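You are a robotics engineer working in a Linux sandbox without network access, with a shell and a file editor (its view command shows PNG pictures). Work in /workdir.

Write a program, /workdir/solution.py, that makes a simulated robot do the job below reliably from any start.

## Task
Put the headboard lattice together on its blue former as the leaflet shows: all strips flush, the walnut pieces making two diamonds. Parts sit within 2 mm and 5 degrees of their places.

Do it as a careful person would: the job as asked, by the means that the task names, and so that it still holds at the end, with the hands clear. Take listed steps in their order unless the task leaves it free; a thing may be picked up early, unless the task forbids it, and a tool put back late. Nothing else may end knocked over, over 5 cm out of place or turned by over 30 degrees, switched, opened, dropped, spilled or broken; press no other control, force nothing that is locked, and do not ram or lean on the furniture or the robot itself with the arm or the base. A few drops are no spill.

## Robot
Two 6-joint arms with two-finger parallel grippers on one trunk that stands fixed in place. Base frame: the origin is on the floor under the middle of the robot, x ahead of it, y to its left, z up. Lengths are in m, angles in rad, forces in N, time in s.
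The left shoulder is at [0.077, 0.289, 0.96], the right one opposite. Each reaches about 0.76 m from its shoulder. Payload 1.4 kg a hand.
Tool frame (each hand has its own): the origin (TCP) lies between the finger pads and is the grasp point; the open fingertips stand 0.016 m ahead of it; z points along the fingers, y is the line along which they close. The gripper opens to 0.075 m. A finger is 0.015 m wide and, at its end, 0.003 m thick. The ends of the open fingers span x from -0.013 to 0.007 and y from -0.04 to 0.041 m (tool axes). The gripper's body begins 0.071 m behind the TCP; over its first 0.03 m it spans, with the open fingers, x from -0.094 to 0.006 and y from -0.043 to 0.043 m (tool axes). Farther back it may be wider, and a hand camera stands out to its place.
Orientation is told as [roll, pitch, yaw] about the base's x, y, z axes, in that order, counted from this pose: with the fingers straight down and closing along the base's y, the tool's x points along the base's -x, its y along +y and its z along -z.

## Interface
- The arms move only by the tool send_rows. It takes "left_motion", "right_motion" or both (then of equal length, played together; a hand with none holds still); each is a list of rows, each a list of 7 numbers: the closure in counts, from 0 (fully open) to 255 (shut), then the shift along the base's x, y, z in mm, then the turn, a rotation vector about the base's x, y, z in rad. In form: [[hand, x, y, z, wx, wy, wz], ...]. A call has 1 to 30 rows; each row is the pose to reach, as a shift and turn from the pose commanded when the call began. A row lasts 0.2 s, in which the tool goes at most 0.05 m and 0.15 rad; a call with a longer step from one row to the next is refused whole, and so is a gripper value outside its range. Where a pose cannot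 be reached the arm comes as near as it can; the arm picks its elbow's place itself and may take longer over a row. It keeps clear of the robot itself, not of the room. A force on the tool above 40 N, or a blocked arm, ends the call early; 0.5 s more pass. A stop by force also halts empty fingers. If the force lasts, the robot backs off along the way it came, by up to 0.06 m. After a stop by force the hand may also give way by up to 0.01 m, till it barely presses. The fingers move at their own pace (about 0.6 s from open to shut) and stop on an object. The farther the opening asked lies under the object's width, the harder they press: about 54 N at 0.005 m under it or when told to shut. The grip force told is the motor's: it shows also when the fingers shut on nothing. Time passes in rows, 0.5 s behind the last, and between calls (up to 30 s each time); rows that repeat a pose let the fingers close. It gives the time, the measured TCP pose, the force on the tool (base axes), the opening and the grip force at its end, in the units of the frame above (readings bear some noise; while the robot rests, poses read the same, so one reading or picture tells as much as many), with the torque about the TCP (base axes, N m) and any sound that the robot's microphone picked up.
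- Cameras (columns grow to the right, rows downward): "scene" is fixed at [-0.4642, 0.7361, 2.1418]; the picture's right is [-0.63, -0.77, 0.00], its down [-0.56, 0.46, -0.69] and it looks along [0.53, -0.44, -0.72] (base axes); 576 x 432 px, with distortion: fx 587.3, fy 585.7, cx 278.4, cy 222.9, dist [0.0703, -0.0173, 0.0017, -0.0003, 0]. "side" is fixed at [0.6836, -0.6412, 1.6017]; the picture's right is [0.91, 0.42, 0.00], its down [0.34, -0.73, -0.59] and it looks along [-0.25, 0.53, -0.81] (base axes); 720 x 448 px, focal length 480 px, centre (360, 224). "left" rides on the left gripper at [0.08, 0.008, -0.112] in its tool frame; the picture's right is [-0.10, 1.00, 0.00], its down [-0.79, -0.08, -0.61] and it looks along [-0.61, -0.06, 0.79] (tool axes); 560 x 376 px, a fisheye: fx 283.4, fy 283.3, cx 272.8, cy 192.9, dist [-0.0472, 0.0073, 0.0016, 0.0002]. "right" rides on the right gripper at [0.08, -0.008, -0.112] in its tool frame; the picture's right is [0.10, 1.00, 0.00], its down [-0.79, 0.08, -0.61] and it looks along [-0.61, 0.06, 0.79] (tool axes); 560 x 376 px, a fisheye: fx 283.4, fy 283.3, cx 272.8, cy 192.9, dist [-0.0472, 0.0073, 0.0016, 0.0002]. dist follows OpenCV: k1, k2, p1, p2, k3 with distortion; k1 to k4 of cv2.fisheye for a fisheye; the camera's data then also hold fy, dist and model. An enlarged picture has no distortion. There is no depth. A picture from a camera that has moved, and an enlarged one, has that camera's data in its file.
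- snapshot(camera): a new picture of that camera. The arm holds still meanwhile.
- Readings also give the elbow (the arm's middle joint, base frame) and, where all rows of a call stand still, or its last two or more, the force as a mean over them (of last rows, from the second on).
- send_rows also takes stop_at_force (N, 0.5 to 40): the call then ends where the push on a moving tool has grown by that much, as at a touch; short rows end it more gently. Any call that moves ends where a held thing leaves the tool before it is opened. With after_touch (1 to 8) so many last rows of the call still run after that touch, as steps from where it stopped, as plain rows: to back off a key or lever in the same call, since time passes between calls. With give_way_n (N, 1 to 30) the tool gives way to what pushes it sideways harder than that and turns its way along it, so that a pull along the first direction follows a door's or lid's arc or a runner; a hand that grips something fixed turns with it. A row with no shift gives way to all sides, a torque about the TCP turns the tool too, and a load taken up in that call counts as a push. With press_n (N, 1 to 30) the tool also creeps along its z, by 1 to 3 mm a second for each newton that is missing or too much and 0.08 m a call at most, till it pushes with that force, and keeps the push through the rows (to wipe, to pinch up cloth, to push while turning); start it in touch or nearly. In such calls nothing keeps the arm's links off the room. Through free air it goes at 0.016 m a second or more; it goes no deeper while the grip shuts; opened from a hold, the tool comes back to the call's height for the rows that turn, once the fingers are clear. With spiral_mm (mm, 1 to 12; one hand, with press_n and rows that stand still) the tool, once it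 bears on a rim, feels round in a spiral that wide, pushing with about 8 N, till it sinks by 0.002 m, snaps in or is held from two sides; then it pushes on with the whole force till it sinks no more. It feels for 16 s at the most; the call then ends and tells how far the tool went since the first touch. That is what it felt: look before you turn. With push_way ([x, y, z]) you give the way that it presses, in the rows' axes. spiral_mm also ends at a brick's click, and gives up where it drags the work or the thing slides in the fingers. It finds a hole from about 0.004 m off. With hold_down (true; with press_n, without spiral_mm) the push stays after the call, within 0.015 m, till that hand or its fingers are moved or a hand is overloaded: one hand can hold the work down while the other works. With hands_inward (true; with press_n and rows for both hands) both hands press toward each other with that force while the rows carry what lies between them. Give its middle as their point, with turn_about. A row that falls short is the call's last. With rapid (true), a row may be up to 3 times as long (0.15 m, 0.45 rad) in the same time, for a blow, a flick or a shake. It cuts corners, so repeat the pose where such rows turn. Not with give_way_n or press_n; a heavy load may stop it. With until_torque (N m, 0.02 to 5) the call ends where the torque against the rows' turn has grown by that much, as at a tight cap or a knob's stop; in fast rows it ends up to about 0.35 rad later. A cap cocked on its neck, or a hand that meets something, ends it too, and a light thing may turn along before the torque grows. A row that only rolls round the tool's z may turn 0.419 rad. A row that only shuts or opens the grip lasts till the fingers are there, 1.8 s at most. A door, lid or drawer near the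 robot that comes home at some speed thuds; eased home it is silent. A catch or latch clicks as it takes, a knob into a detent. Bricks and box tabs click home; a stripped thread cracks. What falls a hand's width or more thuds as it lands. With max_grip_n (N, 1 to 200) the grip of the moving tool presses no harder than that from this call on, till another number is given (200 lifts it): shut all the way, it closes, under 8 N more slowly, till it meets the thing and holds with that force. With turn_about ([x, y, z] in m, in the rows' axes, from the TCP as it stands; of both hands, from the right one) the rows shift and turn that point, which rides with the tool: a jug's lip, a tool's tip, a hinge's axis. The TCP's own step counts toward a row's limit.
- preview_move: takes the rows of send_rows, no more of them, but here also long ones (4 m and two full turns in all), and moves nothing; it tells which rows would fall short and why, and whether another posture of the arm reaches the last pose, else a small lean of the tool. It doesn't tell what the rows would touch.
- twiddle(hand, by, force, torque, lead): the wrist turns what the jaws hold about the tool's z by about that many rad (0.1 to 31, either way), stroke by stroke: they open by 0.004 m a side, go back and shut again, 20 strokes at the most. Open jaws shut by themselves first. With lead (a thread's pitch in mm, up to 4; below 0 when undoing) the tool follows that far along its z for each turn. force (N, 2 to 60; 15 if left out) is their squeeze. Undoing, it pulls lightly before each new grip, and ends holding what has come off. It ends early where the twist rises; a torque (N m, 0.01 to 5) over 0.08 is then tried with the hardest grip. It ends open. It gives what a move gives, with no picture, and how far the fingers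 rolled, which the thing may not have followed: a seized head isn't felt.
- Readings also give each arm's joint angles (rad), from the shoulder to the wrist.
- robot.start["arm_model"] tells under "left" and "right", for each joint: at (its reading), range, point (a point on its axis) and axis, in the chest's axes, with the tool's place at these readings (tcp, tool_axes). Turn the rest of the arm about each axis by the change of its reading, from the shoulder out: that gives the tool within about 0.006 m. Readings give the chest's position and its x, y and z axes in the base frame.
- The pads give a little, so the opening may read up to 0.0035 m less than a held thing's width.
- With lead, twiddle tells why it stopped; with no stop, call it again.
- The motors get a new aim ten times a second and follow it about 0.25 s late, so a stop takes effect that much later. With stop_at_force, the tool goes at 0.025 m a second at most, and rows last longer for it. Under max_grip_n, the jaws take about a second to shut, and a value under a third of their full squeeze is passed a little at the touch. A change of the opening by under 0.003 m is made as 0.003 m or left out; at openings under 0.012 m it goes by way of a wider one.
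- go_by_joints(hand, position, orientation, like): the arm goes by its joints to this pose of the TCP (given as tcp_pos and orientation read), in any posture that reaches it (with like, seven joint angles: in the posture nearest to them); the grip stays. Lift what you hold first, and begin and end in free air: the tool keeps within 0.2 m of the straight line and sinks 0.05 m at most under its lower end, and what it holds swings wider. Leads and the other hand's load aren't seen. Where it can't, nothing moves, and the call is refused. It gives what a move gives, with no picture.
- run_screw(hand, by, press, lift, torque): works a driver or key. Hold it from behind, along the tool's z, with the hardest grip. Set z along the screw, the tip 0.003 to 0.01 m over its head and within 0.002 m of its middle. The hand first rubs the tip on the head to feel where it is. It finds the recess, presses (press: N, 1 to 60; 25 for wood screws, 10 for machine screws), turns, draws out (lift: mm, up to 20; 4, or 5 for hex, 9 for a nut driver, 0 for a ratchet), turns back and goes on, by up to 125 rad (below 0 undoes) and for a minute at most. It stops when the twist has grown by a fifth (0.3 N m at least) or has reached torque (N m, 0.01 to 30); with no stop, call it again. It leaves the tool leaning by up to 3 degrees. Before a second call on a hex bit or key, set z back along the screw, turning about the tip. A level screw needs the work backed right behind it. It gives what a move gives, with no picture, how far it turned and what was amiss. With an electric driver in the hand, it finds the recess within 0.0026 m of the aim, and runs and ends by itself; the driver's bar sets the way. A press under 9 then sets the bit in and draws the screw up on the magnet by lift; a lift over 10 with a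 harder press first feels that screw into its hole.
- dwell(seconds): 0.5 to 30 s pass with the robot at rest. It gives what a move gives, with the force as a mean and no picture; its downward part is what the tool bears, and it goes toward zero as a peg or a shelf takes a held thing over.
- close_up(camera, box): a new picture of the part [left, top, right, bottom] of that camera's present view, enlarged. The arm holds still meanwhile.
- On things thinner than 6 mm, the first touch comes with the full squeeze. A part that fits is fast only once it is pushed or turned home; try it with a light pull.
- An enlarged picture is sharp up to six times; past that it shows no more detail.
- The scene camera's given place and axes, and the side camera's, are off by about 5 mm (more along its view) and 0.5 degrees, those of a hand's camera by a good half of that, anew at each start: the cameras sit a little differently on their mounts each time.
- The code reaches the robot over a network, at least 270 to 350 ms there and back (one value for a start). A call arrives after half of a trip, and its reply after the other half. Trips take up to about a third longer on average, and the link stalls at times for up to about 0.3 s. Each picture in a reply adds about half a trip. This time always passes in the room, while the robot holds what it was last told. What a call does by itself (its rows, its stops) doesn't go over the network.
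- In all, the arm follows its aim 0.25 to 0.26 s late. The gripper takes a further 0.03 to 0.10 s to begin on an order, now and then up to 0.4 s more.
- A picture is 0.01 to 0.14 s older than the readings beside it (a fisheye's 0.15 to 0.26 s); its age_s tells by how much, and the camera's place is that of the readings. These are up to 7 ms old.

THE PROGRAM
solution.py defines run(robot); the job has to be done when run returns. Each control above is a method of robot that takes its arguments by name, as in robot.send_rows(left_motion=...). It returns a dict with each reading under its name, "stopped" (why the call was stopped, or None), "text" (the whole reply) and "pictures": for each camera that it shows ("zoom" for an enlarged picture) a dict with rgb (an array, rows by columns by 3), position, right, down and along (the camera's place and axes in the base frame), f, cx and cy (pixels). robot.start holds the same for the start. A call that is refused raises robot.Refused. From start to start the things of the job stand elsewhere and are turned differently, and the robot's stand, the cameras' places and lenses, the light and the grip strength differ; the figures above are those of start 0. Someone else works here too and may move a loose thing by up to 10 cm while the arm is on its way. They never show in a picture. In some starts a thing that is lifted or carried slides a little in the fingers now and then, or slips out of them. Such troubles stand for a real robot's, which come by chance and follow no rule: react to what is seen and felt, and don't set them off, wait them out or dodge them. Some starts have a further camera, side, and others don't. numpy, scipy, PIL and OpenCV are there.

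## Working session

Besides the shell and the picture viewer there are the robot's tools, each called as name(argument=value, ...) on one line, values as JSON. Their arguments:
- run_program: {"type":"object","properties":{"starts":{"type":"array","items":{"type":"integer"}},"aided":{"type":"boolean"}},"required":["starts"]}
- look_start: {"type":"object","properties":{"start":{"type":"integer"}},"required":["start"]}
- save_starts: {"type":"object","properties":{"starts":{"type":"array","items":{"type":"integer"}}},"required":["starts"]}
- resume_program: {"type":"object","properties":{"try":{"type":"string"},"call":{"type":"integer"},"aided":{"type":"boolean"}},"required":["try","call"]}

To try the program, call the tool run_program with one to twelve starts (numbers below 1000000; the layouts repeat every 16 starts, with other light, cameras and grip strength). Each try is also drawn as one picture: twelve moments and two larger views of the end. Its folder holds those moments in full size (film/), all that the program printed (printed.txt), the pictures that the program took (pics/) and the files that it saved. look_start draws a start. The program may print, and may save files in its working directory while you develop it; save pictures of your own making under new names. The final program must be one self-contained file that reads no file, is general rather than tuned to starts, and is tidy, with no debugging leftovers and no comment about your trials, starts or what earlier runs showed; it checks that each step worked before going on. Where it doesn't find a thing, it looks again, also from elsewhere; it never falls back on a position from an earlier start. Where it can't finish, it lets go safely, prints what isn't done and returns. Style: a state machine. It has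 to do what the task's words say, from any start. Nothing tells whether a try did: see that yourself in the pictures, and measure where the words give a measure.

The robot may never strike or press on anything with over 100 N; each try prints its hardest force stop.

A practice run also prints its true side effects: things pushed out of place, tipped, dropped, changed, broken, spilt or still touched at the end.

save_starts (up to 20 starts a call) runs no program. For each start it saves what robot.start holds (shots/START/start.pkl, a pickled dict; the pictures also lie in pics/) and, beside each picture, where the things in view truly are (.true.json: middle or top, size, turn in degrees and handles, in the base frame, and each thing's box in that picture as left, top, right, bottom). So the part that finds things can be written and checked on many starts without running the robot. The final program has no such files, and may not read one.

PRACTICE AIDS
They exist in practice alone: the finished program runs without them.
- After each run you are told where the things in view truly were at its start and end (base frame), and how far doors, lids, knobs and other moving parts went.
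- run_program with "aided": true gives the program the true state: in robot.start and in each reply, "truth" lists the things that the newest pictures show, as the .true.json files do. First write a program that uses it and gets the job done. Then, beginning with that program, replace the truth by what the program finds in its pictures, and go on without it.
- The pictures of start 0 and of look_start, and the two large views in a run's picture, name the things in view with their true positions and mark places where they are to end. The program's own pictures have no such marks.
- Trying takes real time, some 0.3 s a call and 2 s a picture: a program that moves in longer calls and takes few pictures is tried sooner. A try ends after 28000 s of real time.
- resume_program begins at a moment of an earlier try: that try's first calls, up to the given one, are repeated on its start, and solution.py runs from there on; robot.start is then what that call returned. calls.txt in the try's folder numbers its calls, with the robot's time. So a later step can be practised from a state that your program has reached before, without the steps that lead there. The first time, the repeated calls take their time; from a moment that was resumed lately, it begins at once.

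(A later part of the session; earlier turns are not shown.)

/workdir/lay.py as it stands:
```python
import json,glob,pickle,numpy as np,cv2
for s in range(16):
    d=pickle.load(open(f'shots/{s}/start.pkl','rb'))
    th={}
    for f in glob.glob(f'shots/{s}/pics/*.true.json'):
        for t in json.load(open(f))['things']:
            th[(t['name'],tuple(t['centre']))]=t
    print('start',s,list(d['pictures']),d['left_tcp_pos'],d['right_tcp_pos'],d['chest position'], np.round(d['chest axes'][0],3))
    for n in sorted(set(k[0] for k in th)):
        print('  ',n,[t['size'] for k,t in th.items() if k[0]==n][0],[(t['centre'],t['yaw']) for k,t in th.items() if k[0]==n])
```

```bash
cd /workdir; ls; ls dev runs v; cat dev/base.py dev/bot.py
```

```text
dev
lay.py
lay2.py
mont.py
pics
runs
shots
solution.py
start0
t1.py
t2.py
t3.py
t4.py
t5.py
t6.py
t7.py
v
dev:
__pycache__
ba.py
base.py
bot.py
cal0.pkl
cal1.pkl
cal2.pkl
vis.py

runs:
002_start11
003_start10
004_start10
005_start10
005_start2
005_start7
006_start2
007_start2

v:
a.png
b.png
m0.png
m1.png
import numpy as np, cv2, json, pickle, glob
from scipy.spatial.transform import Rotation as Rot
from scipy.optimize import least_squares
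def rv(v): return cv2.Rodrigues(np.asarray(v,float).reshape(3,1))[0]
def lg(R): return Rot.from_matrix(R).as_rotvec()
def T(R=None,p=(0,0,0)):
    M=np.eye(4); M[:3,3]=p
    if R is not None: M[:3,:3]=R
    return M
def inv(M): return T(M[:3,:3].T,-M[:3,:3].T@M[:3,3])
def app(M,P): return np.asarray(P)@M[:3,:3].T+M[:3,3]
R0=np.diag([-1.,1,-1])
def ori2R(o): return Rot.from_euler('xyz',o).as_matrix()@R0
def R2ori(R): return Rot.from_matrix(R@R0.T).as_euler('xyz')
class Cam:
    def __init__(s,p):
        s.f=p['f']; s.fy=p.get('fy',p['f']); s.cx=p['cx']; s.cy=p['cy']; s.model=p.get('model'); s.d=np.array(p.get('dist',[0]*5),float)
        R=np.array([p['right'],p['down'],p['along']]).T; U,_,V=np.linalg.svd(R)
        s.T=T(U@V,p['position']); s.rgb=p.get('rgb')
    def pc(s,P):
        P=np.asarray(P,float); x,y,z=P[...,0],P[...,1],P[...,2]; d=s.d
        if s.model=='fisheye':
            r=np.hypot(x,y)+1e-12; t=np.arctan2(r,z); t2=t*t
            k=t*(1+t2*(d[0]+t2*(d[1]+t2*(d[2]+t2*d[3]))))/r; a,b=x*k,y*k
        else:
            a,b=x/z,y/z
            if s.model:
                r=a*a+b*b; k=1+r*(d[0]+r*(d[1]+r*d[4]))
                a,b=a*k+2*d[2]*a*b+d[3]*(r+2*a*a),b*k+d[2]*(r+2*b*b)+2*d[3]*a*b
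        return np.stack([s.f*a+s.cx,s.fy*b+s.cy],-1)
    def proj(s,P): return s.pc(app(inv(s.T),P))
    def rayc(s,uv):
        uv=np.asarray(uv,float).reshape(-1,1,2); K=np.array([[s.f,0,s.cx],[0,s.fy,s.cy],[0,0,1]])
        if s.model=='fisheye': n=cv2.fisheye.undistortPoints(uv,K,s.d[:4])
        else: n=cv2.undistortPoints(uv,K,s.d)
        n=n.reshape(-1,2); return np.c_[n,np.ones(len(n))]
    def hit(s,uv,z):
        d=s.rayc(uv)@s.T[:3,:3].T; o=s.T[:3,3]
        return o+d*((z-o[2])/d[:,2])[:,None]
def loadpic(f):
    p=json.load(open(f[:-4]+'.json')); p['rgb']=cv2.imread(f)[...,::-1].copy(); return p
def start(s): return pickle.load(open(f'/workdir/shots/{s}/start.pkl','rb'))
def truth(s):
    th={}
    for f in glob.glob(f'/workdir/shots/{s}/pics/*.true.json'):
        for t in json.load(open(f))['things']: th[(t['name'],tuple(t['centre']))]=t
    return list(th.values())
J=[0,1,3,4,5,6]
class Kin:
    def __init__(s,st,hand):
        m=st['arm_model'][hand]; c=np.array(st['chest position'])
        s.at=np.array(m['at'])[J]; s.rng=np.array(m['range'])[J]; s.pt=np.array(m['point'])[J]+c
        s.ax=np.array(m['axis'])[J]; s.ax/=np.linalg.norm(s.ax,axis=1)[:,None]
        U,_,V=np.linalg.svd(np.array(m['tool_axes']).T); s.T0=T(U@V,np.array(m['tcp'])+c)
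    def chain(s,q):
        M=np.eye(4); P=[];A=[];Ms=[]
        for i in range(6):
            P.append(app(M,s.pt[i])); A.append(M[:3,:3]@s.ax[i])
            R=rv(s.ax[i]*(q[i]-s.at[i])); M=M@T(R,s.pt[i]-R@s.pt[i]); Ms.append(M)
        return M@s.T0,np.array(P),np.array(A),Ms
    def fk(s,q): return s.chain(q)[0]
    def jac(s,q):
        M,P,A,_=s.chain(q); return M,np.vstack([np.cross(A,M[:3,3]-P).T,A.T])
    def ik(s,G,q=None,it=60):
        q=s.at.copy() if q is None else np.array(q,float)
        W=np.array([1,1,1,.2,.2,.2])
        for _ in range(it):
            M,Jm=s.jac(q); e=np.r_[G[:3,3]-M[:3,3],lg(G[:3,:3]@M[:3,:3].T)]*W
            if np.linalg.norm(e)<1e-6: break
            Jw=Jm*W[:,None]; dq=np.linalg.solve(Jw.T@Jw+1e-5*np.eye(6),Jw.T@e)
            dq*=min(1,0.4/np.abs(dq).max()); q=np.clip(q+dq,s.rng[:,0],s.rng[:,1])
        return q,np.linalg.norm(e)
import sys; sys.path.insert(0,'/workdir/dev')
from base import *
import time
np.set_printoptions(precision=4,suppress=True,linewidth=160)
def pose(p,yaw=0,pitch=0,roll=0):
    """yaw about z, then pitch (fingers forward) about closing axis, roll about tool's long"""
    R=rv([0,0,np.radians(yaw)])@rv([0,-np.radians(pitch),0])@rv([np.radians(roll),0,0])@R0
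    return T(R,p)
class Bot:
    def __init__(s,robot,name='log.pkl'):
        s.r=robot; s.last=dict(robot.start); s.name=name
        st=robot.start if 'arm_model' in robot.start else start(0)
        s.kin={h:Kin(st,h) for h in ('left','right')}
        s.cmd={h:s.meas(h) for h in s.kin}; s.grip={h:0 for h in s.kin}; s.log=[]
        s.rec('start',{},robot.start)
    def meas(s,h): return T(ori2R(s.last[h+'_orientation']),s.last[h+'_tcp_pos'])
    def q(s,h): return np.array(s.last[h+'_joint angles'])[J]
    def rec(s,kind,kw,r):
        s.last.update({k:v for k,v in r.items()})
        s.log.append(dict(kind=kind,kw=kw,r={k:v for k,v in s.last.items() if k!='pictures'},pics=r.get('pictures'),cmd={h:m.copy() for h,m in s.cmd.items()},t=time.time()))
    def save(s): pickle.dump(s.log,open(s.name,'wb'))
    def rows(s,h,rows,**kw):
        r=s.r.send_rows(**{h+'_motion':[[float(x) for x in w] for w in rows]},**kw)
        w=rows[-1]; c=s.cmd[h]; s.cmd[h]=T(rv(w[4:])@c[:3,:3],c[:3,3]+np.array(w[1:4])/1000); s.grip[h]=w[0]
        s.rec('rows',dict(kw,h=h,rows=rows),r)
        if r['stopped']: print('STOP',r['stopped']); s.cmd[h]=s.meas(h)
        return r
    def by(s,h,d,w=(0,0,0),grip=None,step=0.04,hold=0,**kw):
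        d=np.array(d,float); w=np.array(w,float); g=s.grip[h] if grip is None else grip
        n=int(max(1,np.ceil(np.linalg.norm(d)/step),np.ceil(np.linalg.norm(w)/0.13)))
        if n+hold>30:
            s.by(h,d/2,w/2,grip,step,0,**kw); return s.by(h,d/2,w/2,grip,step,hold,**kw)
        rows=[[g,*(d*1000*min(i+1,n)/n),*(w*min(i+1,n)/n)] for i in range(n+hold)]
        return s.rows(h,rows,**kw)
    def to(s,h,G,ref='cmd',**kw):
        c=s.cmd[h] if ref=='cmd' else s.meas(h)
        return s.by(h,G[:3,3]-c[:3,3],lg(G[:3,:3]@c[:3,:3].T),**kw)
    def err(s,h,G=None):
        c=s.cmd[h] if G is None else G; m=s.meas(h)
        return np.r_[(m[:3,3]-c[:3,3])*1000,np.degrees(lg(m[:3,:3]@c[:3,:3].T))].round(2)
    def show(s,h,tag='',G=None):
        print(tag,h,'t',s.last['clock'],'p',s.last[h+'_tcp_pos'],'err',s.err(h,G),'F',s.last[h+'_wrist_force'],'q',s.q(h),'w',s.last[h+'_gripper_width'])
    def snap(s,c):
        r=s.r.snapshot(camera=c); s.rec('snap',dict(c=c),r); return r['pictures'][c]
    def zoom(s,c,box):
        r=s.r.close_up(camera=c,box=[int(b) for b in box]); s.rec('zoom',dict(c=c,box=box),r); return r['pictures']['zoom']
```

```bash
cd /workdir; cat dev/vis.py; cat t7.py; cat solution.py
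```

```text
from base import *
import time
np.set_printoptions(precision=4,suppress=True,linewidth=170)
NONE,BLUE,COMB,PALE,WALNUT,GREEN,HAND=range(7)
class Shape:
    def __init__(s): s.planes=[];s.mats=[];s.segs=[]
    def solid(s,pts,mat):
        from scipy.spatial import ConvexHull
        eq=np.unique(ConvexHull(pts).equations.round(7),axis=0); s.planes.append(eq); s.mats.append(mat)
    def prism(s,poly,axis,lo,hi,mat=None,edges=True):
        a=np.insert(np.array(poly,float),axis,lo,1)/1000; b=np.insert(np.array(poly,float),axis,hi,1)/1000
        if mat is not None: s.solid(np.vstack([a,b]),mat)
        if edges:
            for i in range(len(a)): s.segs+=[(a[i-1],a[i]),(b[i-1],b[i]),(a[i],b[i])]
    def box(s,x,y,z,mat,edges=False):
        s.prism([(x[0],y[0]),(x[1],y[0]),(x[1],y[1]),(x[0],y[1])],2,min(z),max(z),mat,edges)
    def done(s,step=0.002):
        P=[];D=[];I=[]
        for k,(a,b) in enumerate(s.segs):
            L=np.linalg.norm(b-a); n=max(1,int(round((L-0.002)/(step if L<0.03 else 1.6*step))))
            t=(0.001+(L-0.002)*(np.arange(n)+.5)/n)/L
            P.append(a+t[:,None]*(b-a)); D.append(np.tile((b-a)/L,(n,1))); I.append(np.full(n,k))
        s.P=np.vstack(P) if P else np.zeros((0,3)); s.D=np.vstack(D) if P else np.zeros((0,3)); s.I=np.concatenate(I) if P else []
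        m=max(len(p) for p in s.planes)
        s.E=np.array([np.vstack([p]+[p[:1]]*(m-len(p))) for p in s.planes]); s.mats=np.array(s.mats)
        return s
def strip(L,n,w,sg):
    s=Shape(); c=(np.arange(n)-(n-1)/2)*70; xs=np.r_[-L/2,np.c_[c-w/2,c+w/2].ravel(),L/2]
    s.box((-L/2,L/2),(-5,5),(-10*sg,0),PALE); out=[(L/2,-10*sg),(-L/2,-10*sg)]
    for i in range(n+1):
        a,b=xs[2*i:2*i+2]; s.box((a,b),(-5,5),(0,10*sg),PALE)
        out+=[(a,0)]*(i>0)+[(a,10*sg),(b,10*sg)]+[(b,0)]*(i<n)
    s.prism(out,1,-5,5); return s.done()
def diag(L=84,W=8,H=20):
    s=Shape(); a=L/2;b=W/2
    s.prism([(a,0),(a-b,b),(b-a,b),(-a,0),(b-a,-b),(a-b,-b)],2,-H/2,H/2,WALNUT); return s.done()
def former(L=359.8,W=189.6,H=23.6,L2=359.9,W2=187.6,xi=150.2,xs=165.5,ch=9.1,c0=0,sw=10.85,pitch=70):
    s=Shape(); s.box((-L/2,L/2),(-W/2,W/2),(-H,0),BLUE,True)
    c=np.array([-pitch,0,pitch]); ys=np.r_[-W2/2,np.c_[c-sw/2,c+sw/2].ravel(),W2/2]
    for g in (1,-1):
        s.box((g*xs,g*L2/2),(-W2/2,W2/2),(0,ch),COMB); out=[(g*L2/2,W2/2),(g*L2/2,-W2/2)]
        for i in range(4):
            a,b=ys[2*i:2*i+2]; s.box((g*xi,g*xs),(a,b),(0,ch),COMB)
            out+=[(g*xs,a)]*(i>0)+[(g*xi,a),(g*xi,b)]+[(g*xs,b)]*(i<3)
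        s.prism(out,2,c0,ch)
    return s.done()
def cast(bodies,rays):
    """bodies: (shape, pose in camera). rays N x 3 unit. returns dist, mat, normal(cam), body"""
    N=len(rays); dist=np.full(N,9.0); mat=np.zeros(N,int); nrm=np.zeros((N,3)); who=np.full(N,-1)
    for k,(sh,M) in enumerate(bodies):
        n=sh.E[...,:3]@M[:3,:3].T; off=sh.E[...,3]-n@M[:3,3]
        den=np.einsum('rk,spk->rsp',rays,n); den=np.where(np.abs(den)<1e-9,1e-9,den); t=-off/den
        tin=np.where(den<0,t,-9); tout=np.where(den>0,t,9).min(2); f=tin.argmax(2); tin=tin.max(2)
        tin=np.where((tin<tout)&(tin>0),tin,9); j=tin.argmin(1); r=np.arange(N); d=tin[r,j]; b=d<dist
        dist[b]=d[b]; mat[b]=sh.mats[j[b]]; nrm[b]=n[j[b],f[r,j][b]]; who[b]=k
    return dist,mat,nrm,who
GAMMA=[1.0]
CH={BLUE:(-.27,.22),COMB:(.27,-.25),PALE:(.06,-.2),WALNUT:(.26,-.14),GREEN:(-.14,-.1),HAND:(0,.01)}
class View(Cam):
    def __init__(s,p,wb=(0,0)):
        Cam.__init__(s,p); im=p['rgb'].astype(np.float32); s.h,s.w=im.shape[:2]
        L=np.log(cv2.GaussianBlur(im,(0,0),0.7)+8); s.im=cv2.GaussianBlur(255*(im/255)**GAMMA[0],(0,0),0.7)
        s.F=np.dstack([L[...,0]-L[...,1]-wb[0],L[...,2]-L[...,1]-wb[1],L[...,1]]).astype(np.float32)
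        s.ok=(cv2.erode((cv2.blur(im.max(2),(3,3))>3).astype(np.uint8),np.ones((7,7)))>0)
    def at(s,im,uv): return cv2.remap(im,uv[...,0].astype(np.float32),uv[...,1].astype(np.float32),cv2.INTER_LINEAR,borderMode=cv2.BORDER_REPLICATE)
def probs(F):
    ll=np.stack([np.full(F.shape[:-1],-4.5)]+[-((F[...,0]-a)**2+(F[...,1]-b)**2)/(2*.07**2) for a,b in CH.values()],-1)
    ll[...,COMB]-=np.clip(4.2-F[...,2],0,9)*5; ll[...,WALNUT]-=np.clip(F[...,2]-4.6,0,9)*8
    p=np.exp(ll-ll.max(-1,keepdims=True)); return p/p.sum(-1,keepdims=True)
def unit(v): return v/np.linalg.norm(v,axis=-1,keepdims=True)
def samples(v,moving,others,every=1):
    P=np.vstack([app(M,sh.P[::every]) for sh,M in moving]); D=np.vstack([sh.D[::every]@M[:3,:3].T for sh,M in moving])
    idx=np.arange(len(P)); own=np.concatenate([np.full(len(sh.P[::every]),k) for k,(sh,M) in enumerate(moving)])
    uv=v.pc(P); k=(P[:,2]>0.02)&(uv[:,0]>3)&(uv[:,0]<v.w-4)&(uv[:,1]>3)&(uv[:,1]<v.h-4)
    k[k]=v.ok[uv[k,1].astype(int),uv[k,0].astype(int)]
    P,D,idx,own=P[k],D[k],idx[k],own[k]
    d=np.linalg.norm(P,axis=1); m=np.cross(P/d[:,None],D); sn=np.linalg.norm(m,axis=1); m/=sn[:,None]+1e-9
    e=(d*1.0/v.f)[:,None]*m; bodies=moving+others
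    A=cast(bodies,unit(P-e)); B=cast(bodies,unit(P+e))
    near=np.minimum(A[0],B[0]); tol=0.0008+3*d/v.f
    k=(near>d-tol)&(sn>0.3)&((A[1]!=B[1])|((A[2]*B[2]).sum(1)<0.9))&(A[1]!=HAND)&(B[1]!=HAND)&(near<d+0.01)
    P,D,m=P[k],D[k],m[k]; uv=v.pc(P)
    Jp=np.stack([(v.pc(P+1e-5*a)-uv)/1e-5 for a in np.eye(3)],-1)
    t=unit(np.einsum('nij,nj->ni',Jp,D)); n=np.c_[-t[:,1],t[:,0]]
    g=np.einsum('ni,nij->nj',n,Jp); sg=np.sign((g*m).sum(1))[:,None]
    return dict(P=P,uv=uv,n=n*sg,t=t,g=g*sg,a=A[1][k],b=B[1][k],na=A[2][k],nb=B[2][k],idx=idx[k],own=own[k])
def search(v,S,R):
    st=0.5 if R<6 else 1.0; w=int(round(max(2,min(R/3,5))/st)); K=int(R/st)+w; o=np.arange(-K,K+1)*st
    pts=S['uv'][:,None]+o[None,:,None]*S['n'][:,None]
    F=sum(v.at(v.F,pts+j*S['t'][:,None]) for j in (-1.2,0,1.2))/3
    I=sum(v.at(v.im,pts+j*S['t'][:,None]) for j in (-1.2,0,1.2))/3
    p=probs(F); r=np.arange(len(F)); a,b=S['a'],S['b']
    pa=p[r,:,a]; pb=p[r,:,b]; pa,pb=np.where((a==0)[:,None],1-pb,pa),np.where((b==0)[:,None],1-pa,pb)
    c=np.cumsum(np.pad(pa-pb,((0,0),(1,0))),1); i=np.arange(w,2*K+1-w)
    cls=((c[:,i]-c[:,i-w])-(c[:,i+w+1]-c[:,i+1]))/(2*w)
    G=np.linalg.norm(I[:,2:]-I[:,:-2],axis=2)/(2*st); G=np.pad(G,((0,0),(1,1)))
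    rel=G[:,i]/(I[:,i].mean(2)+255*(15/255)**GAMMA[0])/GAMMA[0]
    peak=(G[:,i]>=G[:,i-1])&(G[:,i]>G[:,i+1])
    same=(a==b)[:,None]
    sc=np.where(same,0.4*(R<6),0.1*(R<6)+np.clip(cls,0,1))*np.clip(rel/0.08,0,1)*peak*np.exp(-.5*(o[i]/R)**2)
    j=sc.argmax(1); s=sc[r,j]; j=i[j]
    d=(G[r,j-1]-G[r,j+1])/(2*(G[r,j-1]-2*G[r,j]+G[r,j+1])-1e-9)
    return o[j]+st*np.clip(d,-1,1),np.where(s>0.06,np.clip(s*2,0,1),0)
def expm(x): return T(rv(x[3:]),x[:3])
def fit(v,moving,others,sched=(30,20,12,8,5,3,2),sig=(0.03,0.1),dbg=None):
    c=np.mean([M[:3,3] for _,M in moving],0); X=np.eye(4); W0=np.diag([sig[0]**-2]*3+[sig[1]**-2]*3); tot=np.zeros(6)
    for R in sched:
        S=samples(v,[(sh,X@M) for sh,M in moving],others,2 if R>6 else 1)
        if len(S['P'])<8: return None
        s,w=search(v,S,R); Jm=np.c_[S['g'],np.cross(S['P']-app(X,c),S['g'])]; x=np.zeros(6)
        for sc in np.geomspace(R,max(0.4,R/6),6):
            r=Jm@x-s; ww=w/(1+(r/sc)**2)**2/(2*sc)**2; H=Jm.T@(Jm*ww[:,None])
            x=np.linalg.solve(H+W0,Jm.T@(ww*s)-W0@tot)
        tot+=x; cc=T(None,app(X,c)); X=cc@expm(x)@inv(cc)@X
    r=Jm@x-s; good=(w>0)&(np.abs(r)<1.0)
    return dict(X=X,H=H,S=S,s=s,w=w,r=r,good=good,frac=good.mean(),n=good.sum(),rms=np.sqrt(np.mean(r[good]**2)) if good.any() else 9,c=app(X,c))
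def draw(v,res,k=2,im=None):
    if im is None: im=cv2.resize(v.rgb[...,::-1],None,fx=k,fy=k,interpolation=cv2.INTER_CUBIC)
    if res is None: return im
    S=res['S']
    for uv,n,s,r,g in zip(S['uv'],S['n'],res['s'],res['r'],res['good']):
        p=(uv+n*(s+r)+.5)*k-.5; cv2.circle(im,(int(p[0]*16),int(p[1]*16)),14,(0,255,0) if g else (0,0,255),-1,cv2.LINE_AA,4)
    return im
def hand(w):
    s=Shape()
    for g in (1,-1):
        s.solid(np.array([[9,g*(w/2-3),19],[-15,g*(w/2-3),19],[9,g*(w/2+7),19],[-15,g*(w/2+7),19],[9,g*(w/2-3),-75],[9,g*(w/2+30),-60],[-80,g*(w/2-3),-60],[-80,g*(w/2+30),-60]])/1000,HAND)
    s.box((-95,9),(-60,60),(-110,-60),HAND)
    return s.done()
import sys; sys.path.insert(0,'dev')
from vis import *
allr=pickle.load(open('dev/cal2.pkl','rb'))
FC={10:(0.47,-0.05),2:(0.47,-0.1),7:(0.52,0)}
def torque(k,q):
    M,P,A,Ms=k.chain(q); 
    com=[(P[1]+P[2])/2,(P[2]+P[3])/2,P[3],P[4],app(M,[-0.04,0,-0.1])]; m=[1.47,0.98,0.47,0.4,0.8]; first=[1,2,3,4,5]
    return np.array([sum(mm*np.cross(c-P[j],[0,0,-9.81])@A[j] for c,mm,f in zip(com,m,first) if f>=j) for j in range(6)])
for s in allr:
  for h in ('right','left'):
    k=Kin(start(s),h); rs=[r for r in allr[s] if r['h']==h]; W=T(rv([0,0,np.pi/2]),[*FC[s],0.763])
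    mt=inv(rs[0]['tool'])@rs[0]['C']; tau=[torque(k,r['q']) for r in rs]
    def res(x,mode,raw=False):
        o=[]
        for r,t in zip(rs,tau):
            dq=x[:6].copy()
            if mode>0: dq[1:5]+=x[18:22]*t[1:5]
            if mode>1: dq[3:5]+=x[22:24]*np.tanh(t[3:5]/0.05)
            tool=k.fk(r['q']+dq)@inv(k.fk(r['q']))@r['tool']
            C=tool@mt@expm(x[6:12]); Cm=W@expm(x[12:18])@inv(r['M'])
            D=Cm@inv(C); tp=tool[:3,3]; e=np.r_[(app(D,tp)-tp)*1000,np.degrees(lg(D[:3,:3]))]
            o.append(e if raw else e/[.5,.5,.5,.2,.2,.2])
        if raw: return np.array(o)
        return np.r_[np.ravel(o),x[:6]/0.05,x[6:9]/0.003,x[9:12]/0.02,x[12:18]/[.003,.003,.002,.001,.001,.001],x[18:22]/0.05,x[22:]/0.02]
    for mode in (0,1,2):
        x=least_squares(res,np.zeros(24),args=(mode,),loss='soft_l1',x_scale=0.01).x; e=res(x,mode,True)
        print(s,h,mode,'rms',e.std(0).round(2),'off',np.degrees(x[:6]).round(1),'mount',(x[6:9]*1000).round(1),np.degrees(x[9:12]).round(1),'W',(x[12:15]*1000).round(1),'c',np.degrees(x[18:]).round(2))
    if s==2 and h=='right': print(np.c_[e,[r['q'] for r in rs]].round(2))
import sys,os; sys.path.insert(0,'/workdir/dev')
from bot import *
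def run(robot):
    b=Bot(robot); f=open('out.txt','w'); h='right'; k=b.kin[h]
    def show(tag):
        qc,_=k.ik(b.cmd[h],b.q(h)); qm,_=k.ik(b.meas(h),b.q(h))
        print('%-6s'%tag,' '.join('%5.1f'%x for x in b.err(h)[:3]),'|',' '.join('%5.2f'%x for x in b.err(h)[3:]),'| dq',' '.join('%5.1f'%x for x in (qm-qc)*1000),'| F',b.last[h+'_wrist_force'],'t',b.last['clock'],file=f)
    b.to('left',pose([0.22,0.45,1.0]))
    b.to(h,pose([0.47,-0.1,0.83],30,15),hold=3,grip=220); show('go')
    rng=np.random.default_rng(0)
    for i in range(5):
        b.by(h,[0,0,0.015],step=0.0075); b.by(h,[0,0,-0.015],step=0.005); show('A')
    for i in range(6):
        b.by(h,[*rng.uniform(-.002,.002,2),0.015],step=0.0075); b.by(h,[0,0,-0.015],step=0.005); show('B')
    for i in range(5):
        b.by(h,[*rng.uniform(-.002,.002,2),0.015],step=0.0075); b.by(h,[0,0,-0.015],step=0.001); show('slow')
    for i in range(5):
        b.by(h,[*rng.uniform(-.002,.002,2),0.015],step=0.0075); b.by(h,[0,0,-0.015],step=0.005,hold=10); show('hold')
    b.by(h,[0,0,0.015])
    for i in range(12):
        b.by(h,[0,0,-0.001]); show('dz1')
    for i in range(6):
        b.by(h,[0,0,-0.0002]); show('dz.2')
    for i in range(6):
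        rows=[[220,0.3*(j%2),0,0,0,0,0] for j in range(1,13)]; b.rows(h,rows); show('dith')
    for i in range(8):
        b.by(h,[0,0,0],[0,0,0.002]); show('yaw')
    for i in range(5):
        b.by(h,[0,0,0],[0,0,-0.002]); show('-yaw')
    b.save()
```

View /workdir/start0/pics/000_side.png

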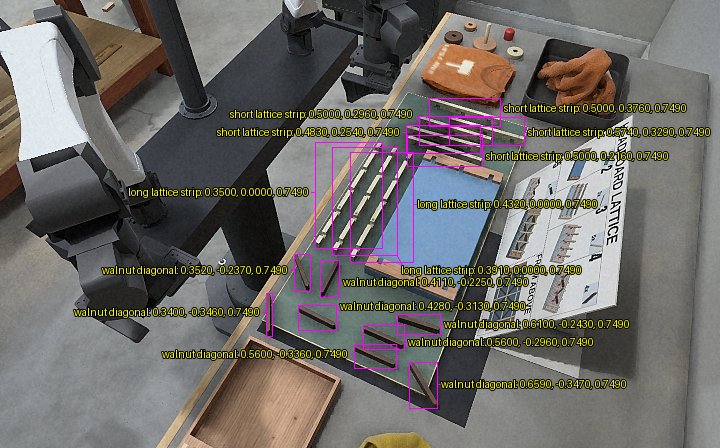

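```bash
cd /workdir; python3 lay.py | cut -c1-260 | head -90; ls runs/005_start2/pics | head -50
```

```text
start 0 ['scene', 'right', 'left', 'side'] [0.3171, 0.1033, 0.9637] [0.2459, -0.4839, 0.9924] [0.0, -0.0, 0.96] [1. 0. 0.]
   long lattice strip [0.33, 0.01, 0.02] [([0.35, 0.0, 0.749], -90.0), ([0.391, 0.0, 0.749], -90.0), ([0.432, 0.0, 0.749], -90.0)]
   short lattice strip [0.01, 0.19, 0.02] [([0.5, 0.216, 0.749], -90.0), ([0.483, 0.254, 0.749], 93.0), ([0.5, 0.296, 0.749], -90.0), ([0.574, 0.329, 0.749], -88.0), ([0.5, 0.376, 0.749], -90.0)]
   walnut diagonal [0.084, 0.008, 0.02] [([0.352, -0.237, 0.749], -43.0), ([0.659, -0.347, 0.749], 143.0), ([0.428, -0.313, 0.749], 177.0), ([0.34, -0.346, 0.749], 122.0), ([0.411, -0.225, 0.749], -87.0), ([0.61, -0.243, 0.749], 6.0), ([0.56, -0.296, 0.749], 0
start 1 ['scene', 'right', 'left', 'side'] [0.2767, 0.4384, 0.961] [0.2416, -0.4858, 0.9851] [0.0, -0.0001, 0.9599] [1. 0. 0.]
   long lattice strip [0.33, 0.01, 0.02] [([0.4, 0.0, 0.749], -90.0), ([0.441, 0.0, 0.749], -90.0), ([0.482, 0.0, 0.749], -90.0)]
   short lattice strip [0.01, 0.19, 0.02] [([0.55, 0.216, 0.749], -90.0), ([0.55, 0.256, 0.749], -90.0), ([0.55, 0.296, 0.749], -90.0), ([0.55, 0.336, 0.749], -90.0), ([0.55, 0.376, 0.749], -90.0)]
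   walnut diagonal [0.084, 0.008, 0.02] [([0.427, -0.294, 0.749], -89.0), ([0.616, -0.344, 0.749], 9.0), ([0.49, -0.296, 0.749], 0.0), ([0.384, -0.258, 0.749], -82.0), ([0.497, -0.373, 0.734], -4.0), ([0.448, -0.199, 0.749], -9.0), ([0.689, -0.225, 0.749], 171
start 2 ['scene', 'right', 'left', 'side'] [0.2747, 0.0015, 0.9642] [0.3029, -0.2471, 1.0118] [-0.0001, -0.0001, 0.9599] [1. 0. 0.]
   long lattice strip [0.33, 0.01, 0.02] [([0.242, -0.059, 0.749], 84.0), ([0.291, -0.1, 0.749], -90.0), ([0.332, -0.1, 0.749], -90.0)]
   short lattice strip [0.01, 0.19, 0.02] [([0.4, 0.116, 0.749], -90.0), ([0.4, 0.156, 0.749], -90.0), ([0.4, 0.196, 0.749], -90.0), ([0.4, 0.236, 0.749], -90.0), ([0.4, 0.276, 0.749], -90.0)]
   walnut diagonal [0.084, 0.008, 0.02] [([0.328, -0.326, 0.749], -34.0), ([0.241, -0.398, 0.749], -141.0), ([0.34, -0.396, 0.749], 0.0), ([0.264, -0.481, 0.734], 176.0), ([0.547, -0.458, 0.749], 127.0), ([0.472, -0.452, 0.749], -44.0), ([0.528, -0.318, 0.749]
start 3 ['scene', 'right', 'left', 'side'] [0.2729, 0.0309, 0.964] [0.2887, -0.1664, 1.0043] [0.0, -0.0001, 0.96] [1. 0. 0.]
   long lattice strip [0.33, 0.01, 0.02] [([0.3, -0.05, 0.749], -90.0), ([0.341, -0.05, 0.749], -90.0), ([0.382, -0.05, 0.749], -90.0)]
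   short lattice strip [0.01, 0.19, 0.02] [([0.365, 0.172, 0.749], -96.0), ([0.45, 0.206, 0.749], -90.0), ([0.45, 0.246, 0.749], -90.0), ([0.493, 0.28, 0.749], 86.0), ([0.45, 0.326, 0.749], -90.0)]
   walnut diagonal [0.084, 0.008, 0.02] [([0.39, -0.266, 0.749], 0.0), ([0.39, -0.306, 0.749], 0.0), ([0.485, -0.329, 0.749], 145.0), ([0.362, -0.399, 0.749], 65.0), ([0.51, -0.266, 0.749], 0.0), ([0.607, -0.313, 0.749], 22.0), ([0.499, -0.398, 0.749], -143.0)
start 4 ['scene', 'right', 'left', 'side'] [0.2936, 0.4109, 0.9626] [0.3155, -0.2395, 1.0028] [0.0001, 0.0003, 0.96] [1. 0. 0.]
   long lattice strip [0.33, 0.01, 0.02] [([0.4, -0.1, 0.749], -90.0), ([0.441, -0.1, 0.749], -90.0), ([0.482, -0.1, 0.749], -90.0)]
   short lattice strip [0.01, 0.19, 0.02] [([0.508, 0.11, 0.749], 84.0), ([0.55, 0.156, 0.749], -90.0), ([0.55, 0.196, 0.749], -90.0), ([0.55, 0.236, 0.749], -90.0), ([0.55, 0.276, 0.749], -90.0)]
   walnut diagonal [0.084, 0.008, 0.02] [([0.482, -0.359, 0.749], 125.0), ([0.698, -0.448, 0.749], 93.0), ([0.409, -0.427, 0.749], -16.0), ([0.383, -0.317, 0.749], -146.0), ([0.535, -0.359, 0.749], 87.0), ([0.61, -0.356, 0.749], 0.0), ([0.525, -0.458, 0.749], 
start 5 ['scene', 'right', 'left', 'side'] [0.2749, 0.0028, 0.9642] [0.2737, -0.2843, 1.0265] [0.0, 0.0002, 0.96] [1. 0. 0.]
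   long lattice strip [0.33, 0.01, 0.02] [([0.3, -0.15, 0.749], -90.0), ([0.341, -0.15, 0.749], -90.0), ([0.382, -0.15, 0.749], -90.0)]
   short lattice strip [0.01, 0.19, 0.02] [([0.45, 0.066, 0.749], -90.0), ([0.45, 0.106, 0.749], -90.0), ([0.45, 0.146, 0.749], -90.0), ([0.468, 0.196, 0.749], 89.0), ([0.45, 0.226, 0.749], -90.0)]
   walnut diagonal [0.084, 0.008, 0.02] [([0.39, -0.366, 0.749], 0.0), ([0.39, -0.406, 0.749], 0.0), ([0.572, -0.45, 0.749], 89.0), ([0.513, -0.541, 0.745], 64.0), ([0.51, -0.366, 0.749], 0.0), ([0.466, -0.472, 0.749], -174.0), ([0.356, -0.464, 0.749], 72.0), 
start 6 ['scene', 'right', 'left', 'side'] [0.2928, 0.1603, 1.0226] [0.3162, -0.1066, 0.9634] [-0.0002, 0.0002, 0.9599] [1. 0. 0.]
   long lattice strip [0.33, 0.01, 0.02] [([0.35, 0.05, 0.749], -90.0), ([0.391, 0.05, 0.749], -90.0), ([0.432, 0.05, 0.749], -90.0)]
   short lattice strip [0.01, 0.19, 0.02] [([0.5, 0.266, 0.749], -90.0), ([0.5, 0.306, 0.749], -90.0), ([0.5, 0.346, 0.749], -90.0), ([0.5, 0.386, 0.749], -90.0), ([0.5, 0.426, 0.749], -90.0)]
   walnut diagonal [0.084, 0.008, 0.02] [([0.377, -0.177, 0.749], 5.0), ([0.588, -0.17, 0.749], 4.0), ([0.353, -0.262, 0.749], -71.0), ([0.471, -0.29, 0.749], 67.0), ([0.566, -0.256, 0.749], -38.0), ([0.56, -0.206, 0.749], 0.0), ([0.561, -0.324, 0.74], 165.0),
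start 7 ['scene', 'right', 'left', 'side'] [0.2682, 0.0485, 0.9643] [0.3405, -0.2488, 0.9633] [-0.0001, -0.0, 0.96] [1. 0. 0.]
   long lattice strip [0.33, 0.01, 0.02] [([0.3, 0.0, 0.749], -90.0), ([0.341, 0.0, 0.749], -90.0), ([0.382, 0.0, 0.749], -90.0)]
   short lattice strip [0.01, 0.19, 0.02] [([0.45, 0.216, 0.749], -90.0), ([0.45, 0.256, 0.749], -90.0), ([0.45, 0.296, 0.749], -90.0), ([0.477, 0.333, 0.749], -92.0), ([0.45, 0.376, 0.749], -90.0)]
   walnut diagonal [0.084, 0.008, 0.02] [([0.444, -0.238, 0.749], -37.0), ([0.307, -0.254, 0.749], -173.0), ([0.34, -0.206, 0.749], 171.0), ([0.427, -0.292, 0.749], 175.0), ([0.365, -0.368, 0.74], -180.0), ([0.532, -0.388, 0.74], 147.0), ([0.591, -0.247, 0.749
start 8 ['scene', 'right', 'left', 'side'] [0.3147, 0.1186, 0.9634] [0.2446, -0.4843, 0.9986] [0.0001, 0.0, 0.96] [1. 0. 0.]
   long lattice strip [0.33, 0.01, 0.02] [([0.35, 0.0, 0.749], -90.0), ([0.391, 0.0, 0.749], -90.0), ([0.432, 0.0, 0.749], -90.0)]
   short lattice strip [0.01, 0.19, 0.02] [([0.438, 0.207, 0.749], 95.0), ([0.53, 0.249, 0.749], -86.0), ([0.494, 0.284, 0.749], 90.0), ([0.5, 0.336, 0.749], -90.0), ([0.5, 0.376, 0.749], -90.0)]
   walnut diagonal [0.084, 0.008, 0.02] [([0.444, -0.38, 0.734], 167.0), ([0.618, -0.388, 0.74], 145.0), ([0.356, -0.326, 0.749], 74.0), ([0.644, -0.307, 0.749], 120.0), ([0.355, -0.235, 0.749], -13.0), ([0.491, -0.237, 0.749], 88.0), ([0.458, -0.28, 0.749], 8
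start 9 ['scene', 'right', 'left', 'side'] [0.2744, 0.013, 0.9641] [0.2716, -0.2859, 1.0066] [0.0, -0.0001, 0.96] [1. 0. 0.]
   long lattice strip [0.33, 0.01, 0.02] [([0.35, -0.1, 0.749], -90.0), ([0.391, -0.1, 0.749], -90.0), ([0.432, -0.1, 0.749], -90.0)]
   short lattice strip [0.01, 0.19, 0.02] [([0.462, 0.107, 0.749], 95.0), ([0.446, 0.163, 0.749], -85.0), ([0.5, 0.196, 0.749], -90.0), ([0.5, 0.236, 0.749], -90.0), ([0.53, 0.275, 0.749], 94.0)]
   walnut diagonal [0.084, 0.008, 0.02] [([0.469, -0.387, 0.749], 35.0), ([0.536, -0.349, 0.749], -93.0), ([0.737, -0.402, 0.74], -40.0), ([0.338, -0.439, 0.749], -143.0), ([0.341, -0.373, 0.749], 153.0), ([0.654, -0.394, 0.749], -75.0), ([0.338, -0.313, 0.749
start 10 ['scene', 'right', 'left', 'side'] [0.2675, 0.0653, 0.9633] [0.3277, -0.2201, 0.9637] [-0.0001, -0.0, 0.9601] [1. 0. 0.]
   long lattice strip [0.33, 0.01, 0.02] [([0.25, -0.05, 0.749], -90.0), ([0.291, -0.05, 0.749], -90.0), ([0.332, -0.05, 0.749], -90.0)]
   short lattice strip [0.01, 0.19, 0.02] [([0.4, 0.166, 0.749], -90.0), ([0.4, 0.206, 0.749], -90.0), ([0.4, 0.246, 0.749], -90.0), ([0.332, 0.289, 0.749], 97.0), ([0.4, 0.326, 0.749], -90.0)]
   walnut diagonal [0.084, 0.008, 0.02] [([0.302, -0.392, 0.749], 97.0), ([0.48, -0.424, 0.74], -7.0), ([0.238, -0.348, 0.749], 173.0), ([0.345, -0.358, 0.749], 72.0), ([0.268, -0.279, 0.749], -86.0), ([0.51, -0.285, 0.749], -86.0), ([0.387, -0.339, 0.749], -1
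start 11 ['scene', 'right', 'left', 'side'] [0.2874, 0.4182, 0.9624] [0.2224, -0.5042, 0.9626] [-0.0001, -0.0001, 0.96] [1. 0. 0.]
   long lattice strip [0.33, 0.01, 0.02] [([0.404, -0.215, 0.749], 87.0), ([0.441, -0.05, 0.749], -90.0), ([0.482, -0.05, 0.749], -90.0)]
   short lattice strip [0.01, 0.19, 0.02] [([0.55, 0.166, 0.749], -90.0), ([0.55, 0.206, 0.749], -90.0), ([0.55, 0.246, 0.749], -90.0), ([0.55, 0.286, 0.749], -90.0), ([0.55, 0.326, 0.749], -90.0)]
   walnut diagonal [0.084, 0.008, 0.02] [([0.49, -0.266, 0.749], 0.0), ([0.49, -0.306, 0.749], 0.0), ([0.49, -0.346, 0.749], 0.0), ([0.486, -0.431, 0.74], -179.0), ([0.619, -0.271, 0.749], 20.0), ([0.61, -0.306, 0.749], 0.0), ([0.61, -0.346, 0.749], 0.0), ([0.
start 12 ['scene', 'right', 'left', 'side'] [0.3492, 0.1859, 0.9635] [0.2652, -0.4579, 0.991] [0.0, 0.0002, 0.9599] [1. 0. 0.]
   long lattice strip [0.33, 0.01, 0.02] [([0.4, 0.05, 0.749], -90.0), ([0.441, 0.05, 0.749], -90.0), ([0.482, 0.05, 0.749], -90.0)]
   short lattice strip [0.01, 0.19, 0.02] [([0.55, 0.266, 0.749], -90.0), ([0.55, 0.306, 0.749], -90.0), ([0.55, 0.346, 0.749], -90.0), ([0.55, 0.386, 0.749], -90.0), ([0.55, 0.426, 0.749], -90.0)]
   walnut diagonal [0.084, 0.008, 0.02] [([0.428, -0.135, 0.749], 0.0), ([0.502, -0.185, 0.749], 43.0), ([0.558, -0.197, 0.749], 92.0), ([0.426, -0.244, 0.749], 91.0), ([0.615, -0.2, 0.749], 47.0), ([0.703, -0.189, 0.749], 45.0), ([0.652, -0.29, 0.749], 37.0),
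start 13 ['scene', 'right', 'left', 'side'] [0.2728, 0.0281, 0.9639] [0.2001, -0.5237, 0.9625] [-0.0001, 0.0001, 0.9601] [1. 0. 0.]
   long lattice strip [0.33, 0.01, 0.02] [([0.359, -0.309, 0.749], 89.0), ([0.391, -0.1, 0.749], -90.0), ([0.432, -0.1, 0.749], -90.0)]
   short lattice strip [0.01, 0.19, 0.02] [([0.5, 0.116, 0.749], -90.0), ([0.5, 0.156, 0.749], -90.0), ([0.5, 0.196, 0.749], -90.0), ([0.53, 0.241, 0.749], -88.0), ([0.5, 0.276, 0.749], -90.0)]
   walnut diagonal [0.084, 0.008, 0.02] [([0.44, -0.316, 0.749], 0.0), ([0.506, -0.348, 0.749], -169.0), ([0.43, -0.419, 0.749], -174.0), ([0.51, -0.472, 0.734], 2.0), ([0.584, -0.375, 0.749], -78.0), ([0.653, -0.351, 0.749], 136.0), ([0.66, -0.46, 0.743], 81.
start 14 ['scene', 'right', 'left', 'side'] [0.2998, 0.3963, 0.9611] [0.2956, -0.2616, 1.0286] [0.0001, 0.0, 0.96] [1. 0. 0.]
   long lattice strip [0.33, 0.01, 0.02] [([0.35, -0.1, 0.749], -90.0), ([0.391, -0.1, 0.749], -90.0), ([0.432, -0.1, 0.749], -90.0)]
   short lattice strip [0.01, 0.19, 0.02] [([0.5, 0.116, 0.749], -90.0), ([0.5, 0.156, 0.749], -90.0), ([0.5, 0.196, 0.749], -90.0), ([0.5, 0.236, 0.749], -90.0), ([0.5, 0.276, 0.749], -90.0)]
   walnut diagonal [0.084, 0.008, 0.02] [([0.403, -0.433, 0.749], 177.0), ([0.475, -0.47, 0.74], -3.0), ([0.47, -0.36, 0.749], -48.0), ([0.374, -0.47, 0.74], 180.0), ([0.582, -0.332, 0.749], -5.0), ([0.596, -0.375, 0.749], 1.0), ([0.351, -0.367, 0.749], 105.0)
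start 15 ['scene', 'right', 'left', 'side'] [0.2733, 0.0249, 0.9642] [0.3276, -0.3527, 0.9636] [-0.0001, 0.0, 0.9601] [1. 0. 0.]
   long lattice strip [0.33, 0.01, 0.02] [([0.3, -0.1, 0.749], -90.0), ([0.341, -0.1, 0.749], -90.0), ([0.382, -0.1, 0.749], -90.0)]
   short lattice strip [0.01, 0.19, 0.02] [([0.45, 0.116, 0.749], -90.0), ([0.45, 0.156, 0.749], -90.0), ([0.561, 0.194, 0.749], 93.0), ([0.45, 0.236, 0.749], -90.0), ([0.45, 0.276, 0.749], -90.0)]
   walnut diagonal [0.084, 0.008, 0.02] [([0.609, -0.345, 0.749], 43.0), ([0.3, -0.476, 0.74], -167.0), ([0.39, -0.396, 0.749], 0.0), ([0.313, -0.393, 0.749], 88.0), ([0.51, -0.316, 0.749], 0.0), ([0.473, -0.385, 0.749], -55.0), ([0.458, -0.474, 0.74], 1.0), (
000_left.json
000_left.png
000_right.json
000_right.png
000_scene.json
000_scene.png
000_side.json
000_side.png
005_right.json
005_right.png
006_zoom.json
006_zoom.png
009_right.json
009_right.png
010_zoom.json
010_zoom.png
013_right.json
013_right.png
014_zoom.json
014_zoom.png
016_right.json
016_right.png
017_zoom.json
017_zoom.png
020_right.json
020_right.png
021_zoom.json
021_zoom.png
023_right.json
023_right.png
024_zoom.json
024_zoom.png
027_right.json
027_right.png
029_right.json
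029_right.png
031_right.json
031_right.png
034_right.json
034_right.png
036_right.json
036_right.png
037_zoom.json
037_zoom.png
040_right.json
040_right.png
041_zoom.json
041_zoom.png
043_right.json
043_right.png
```

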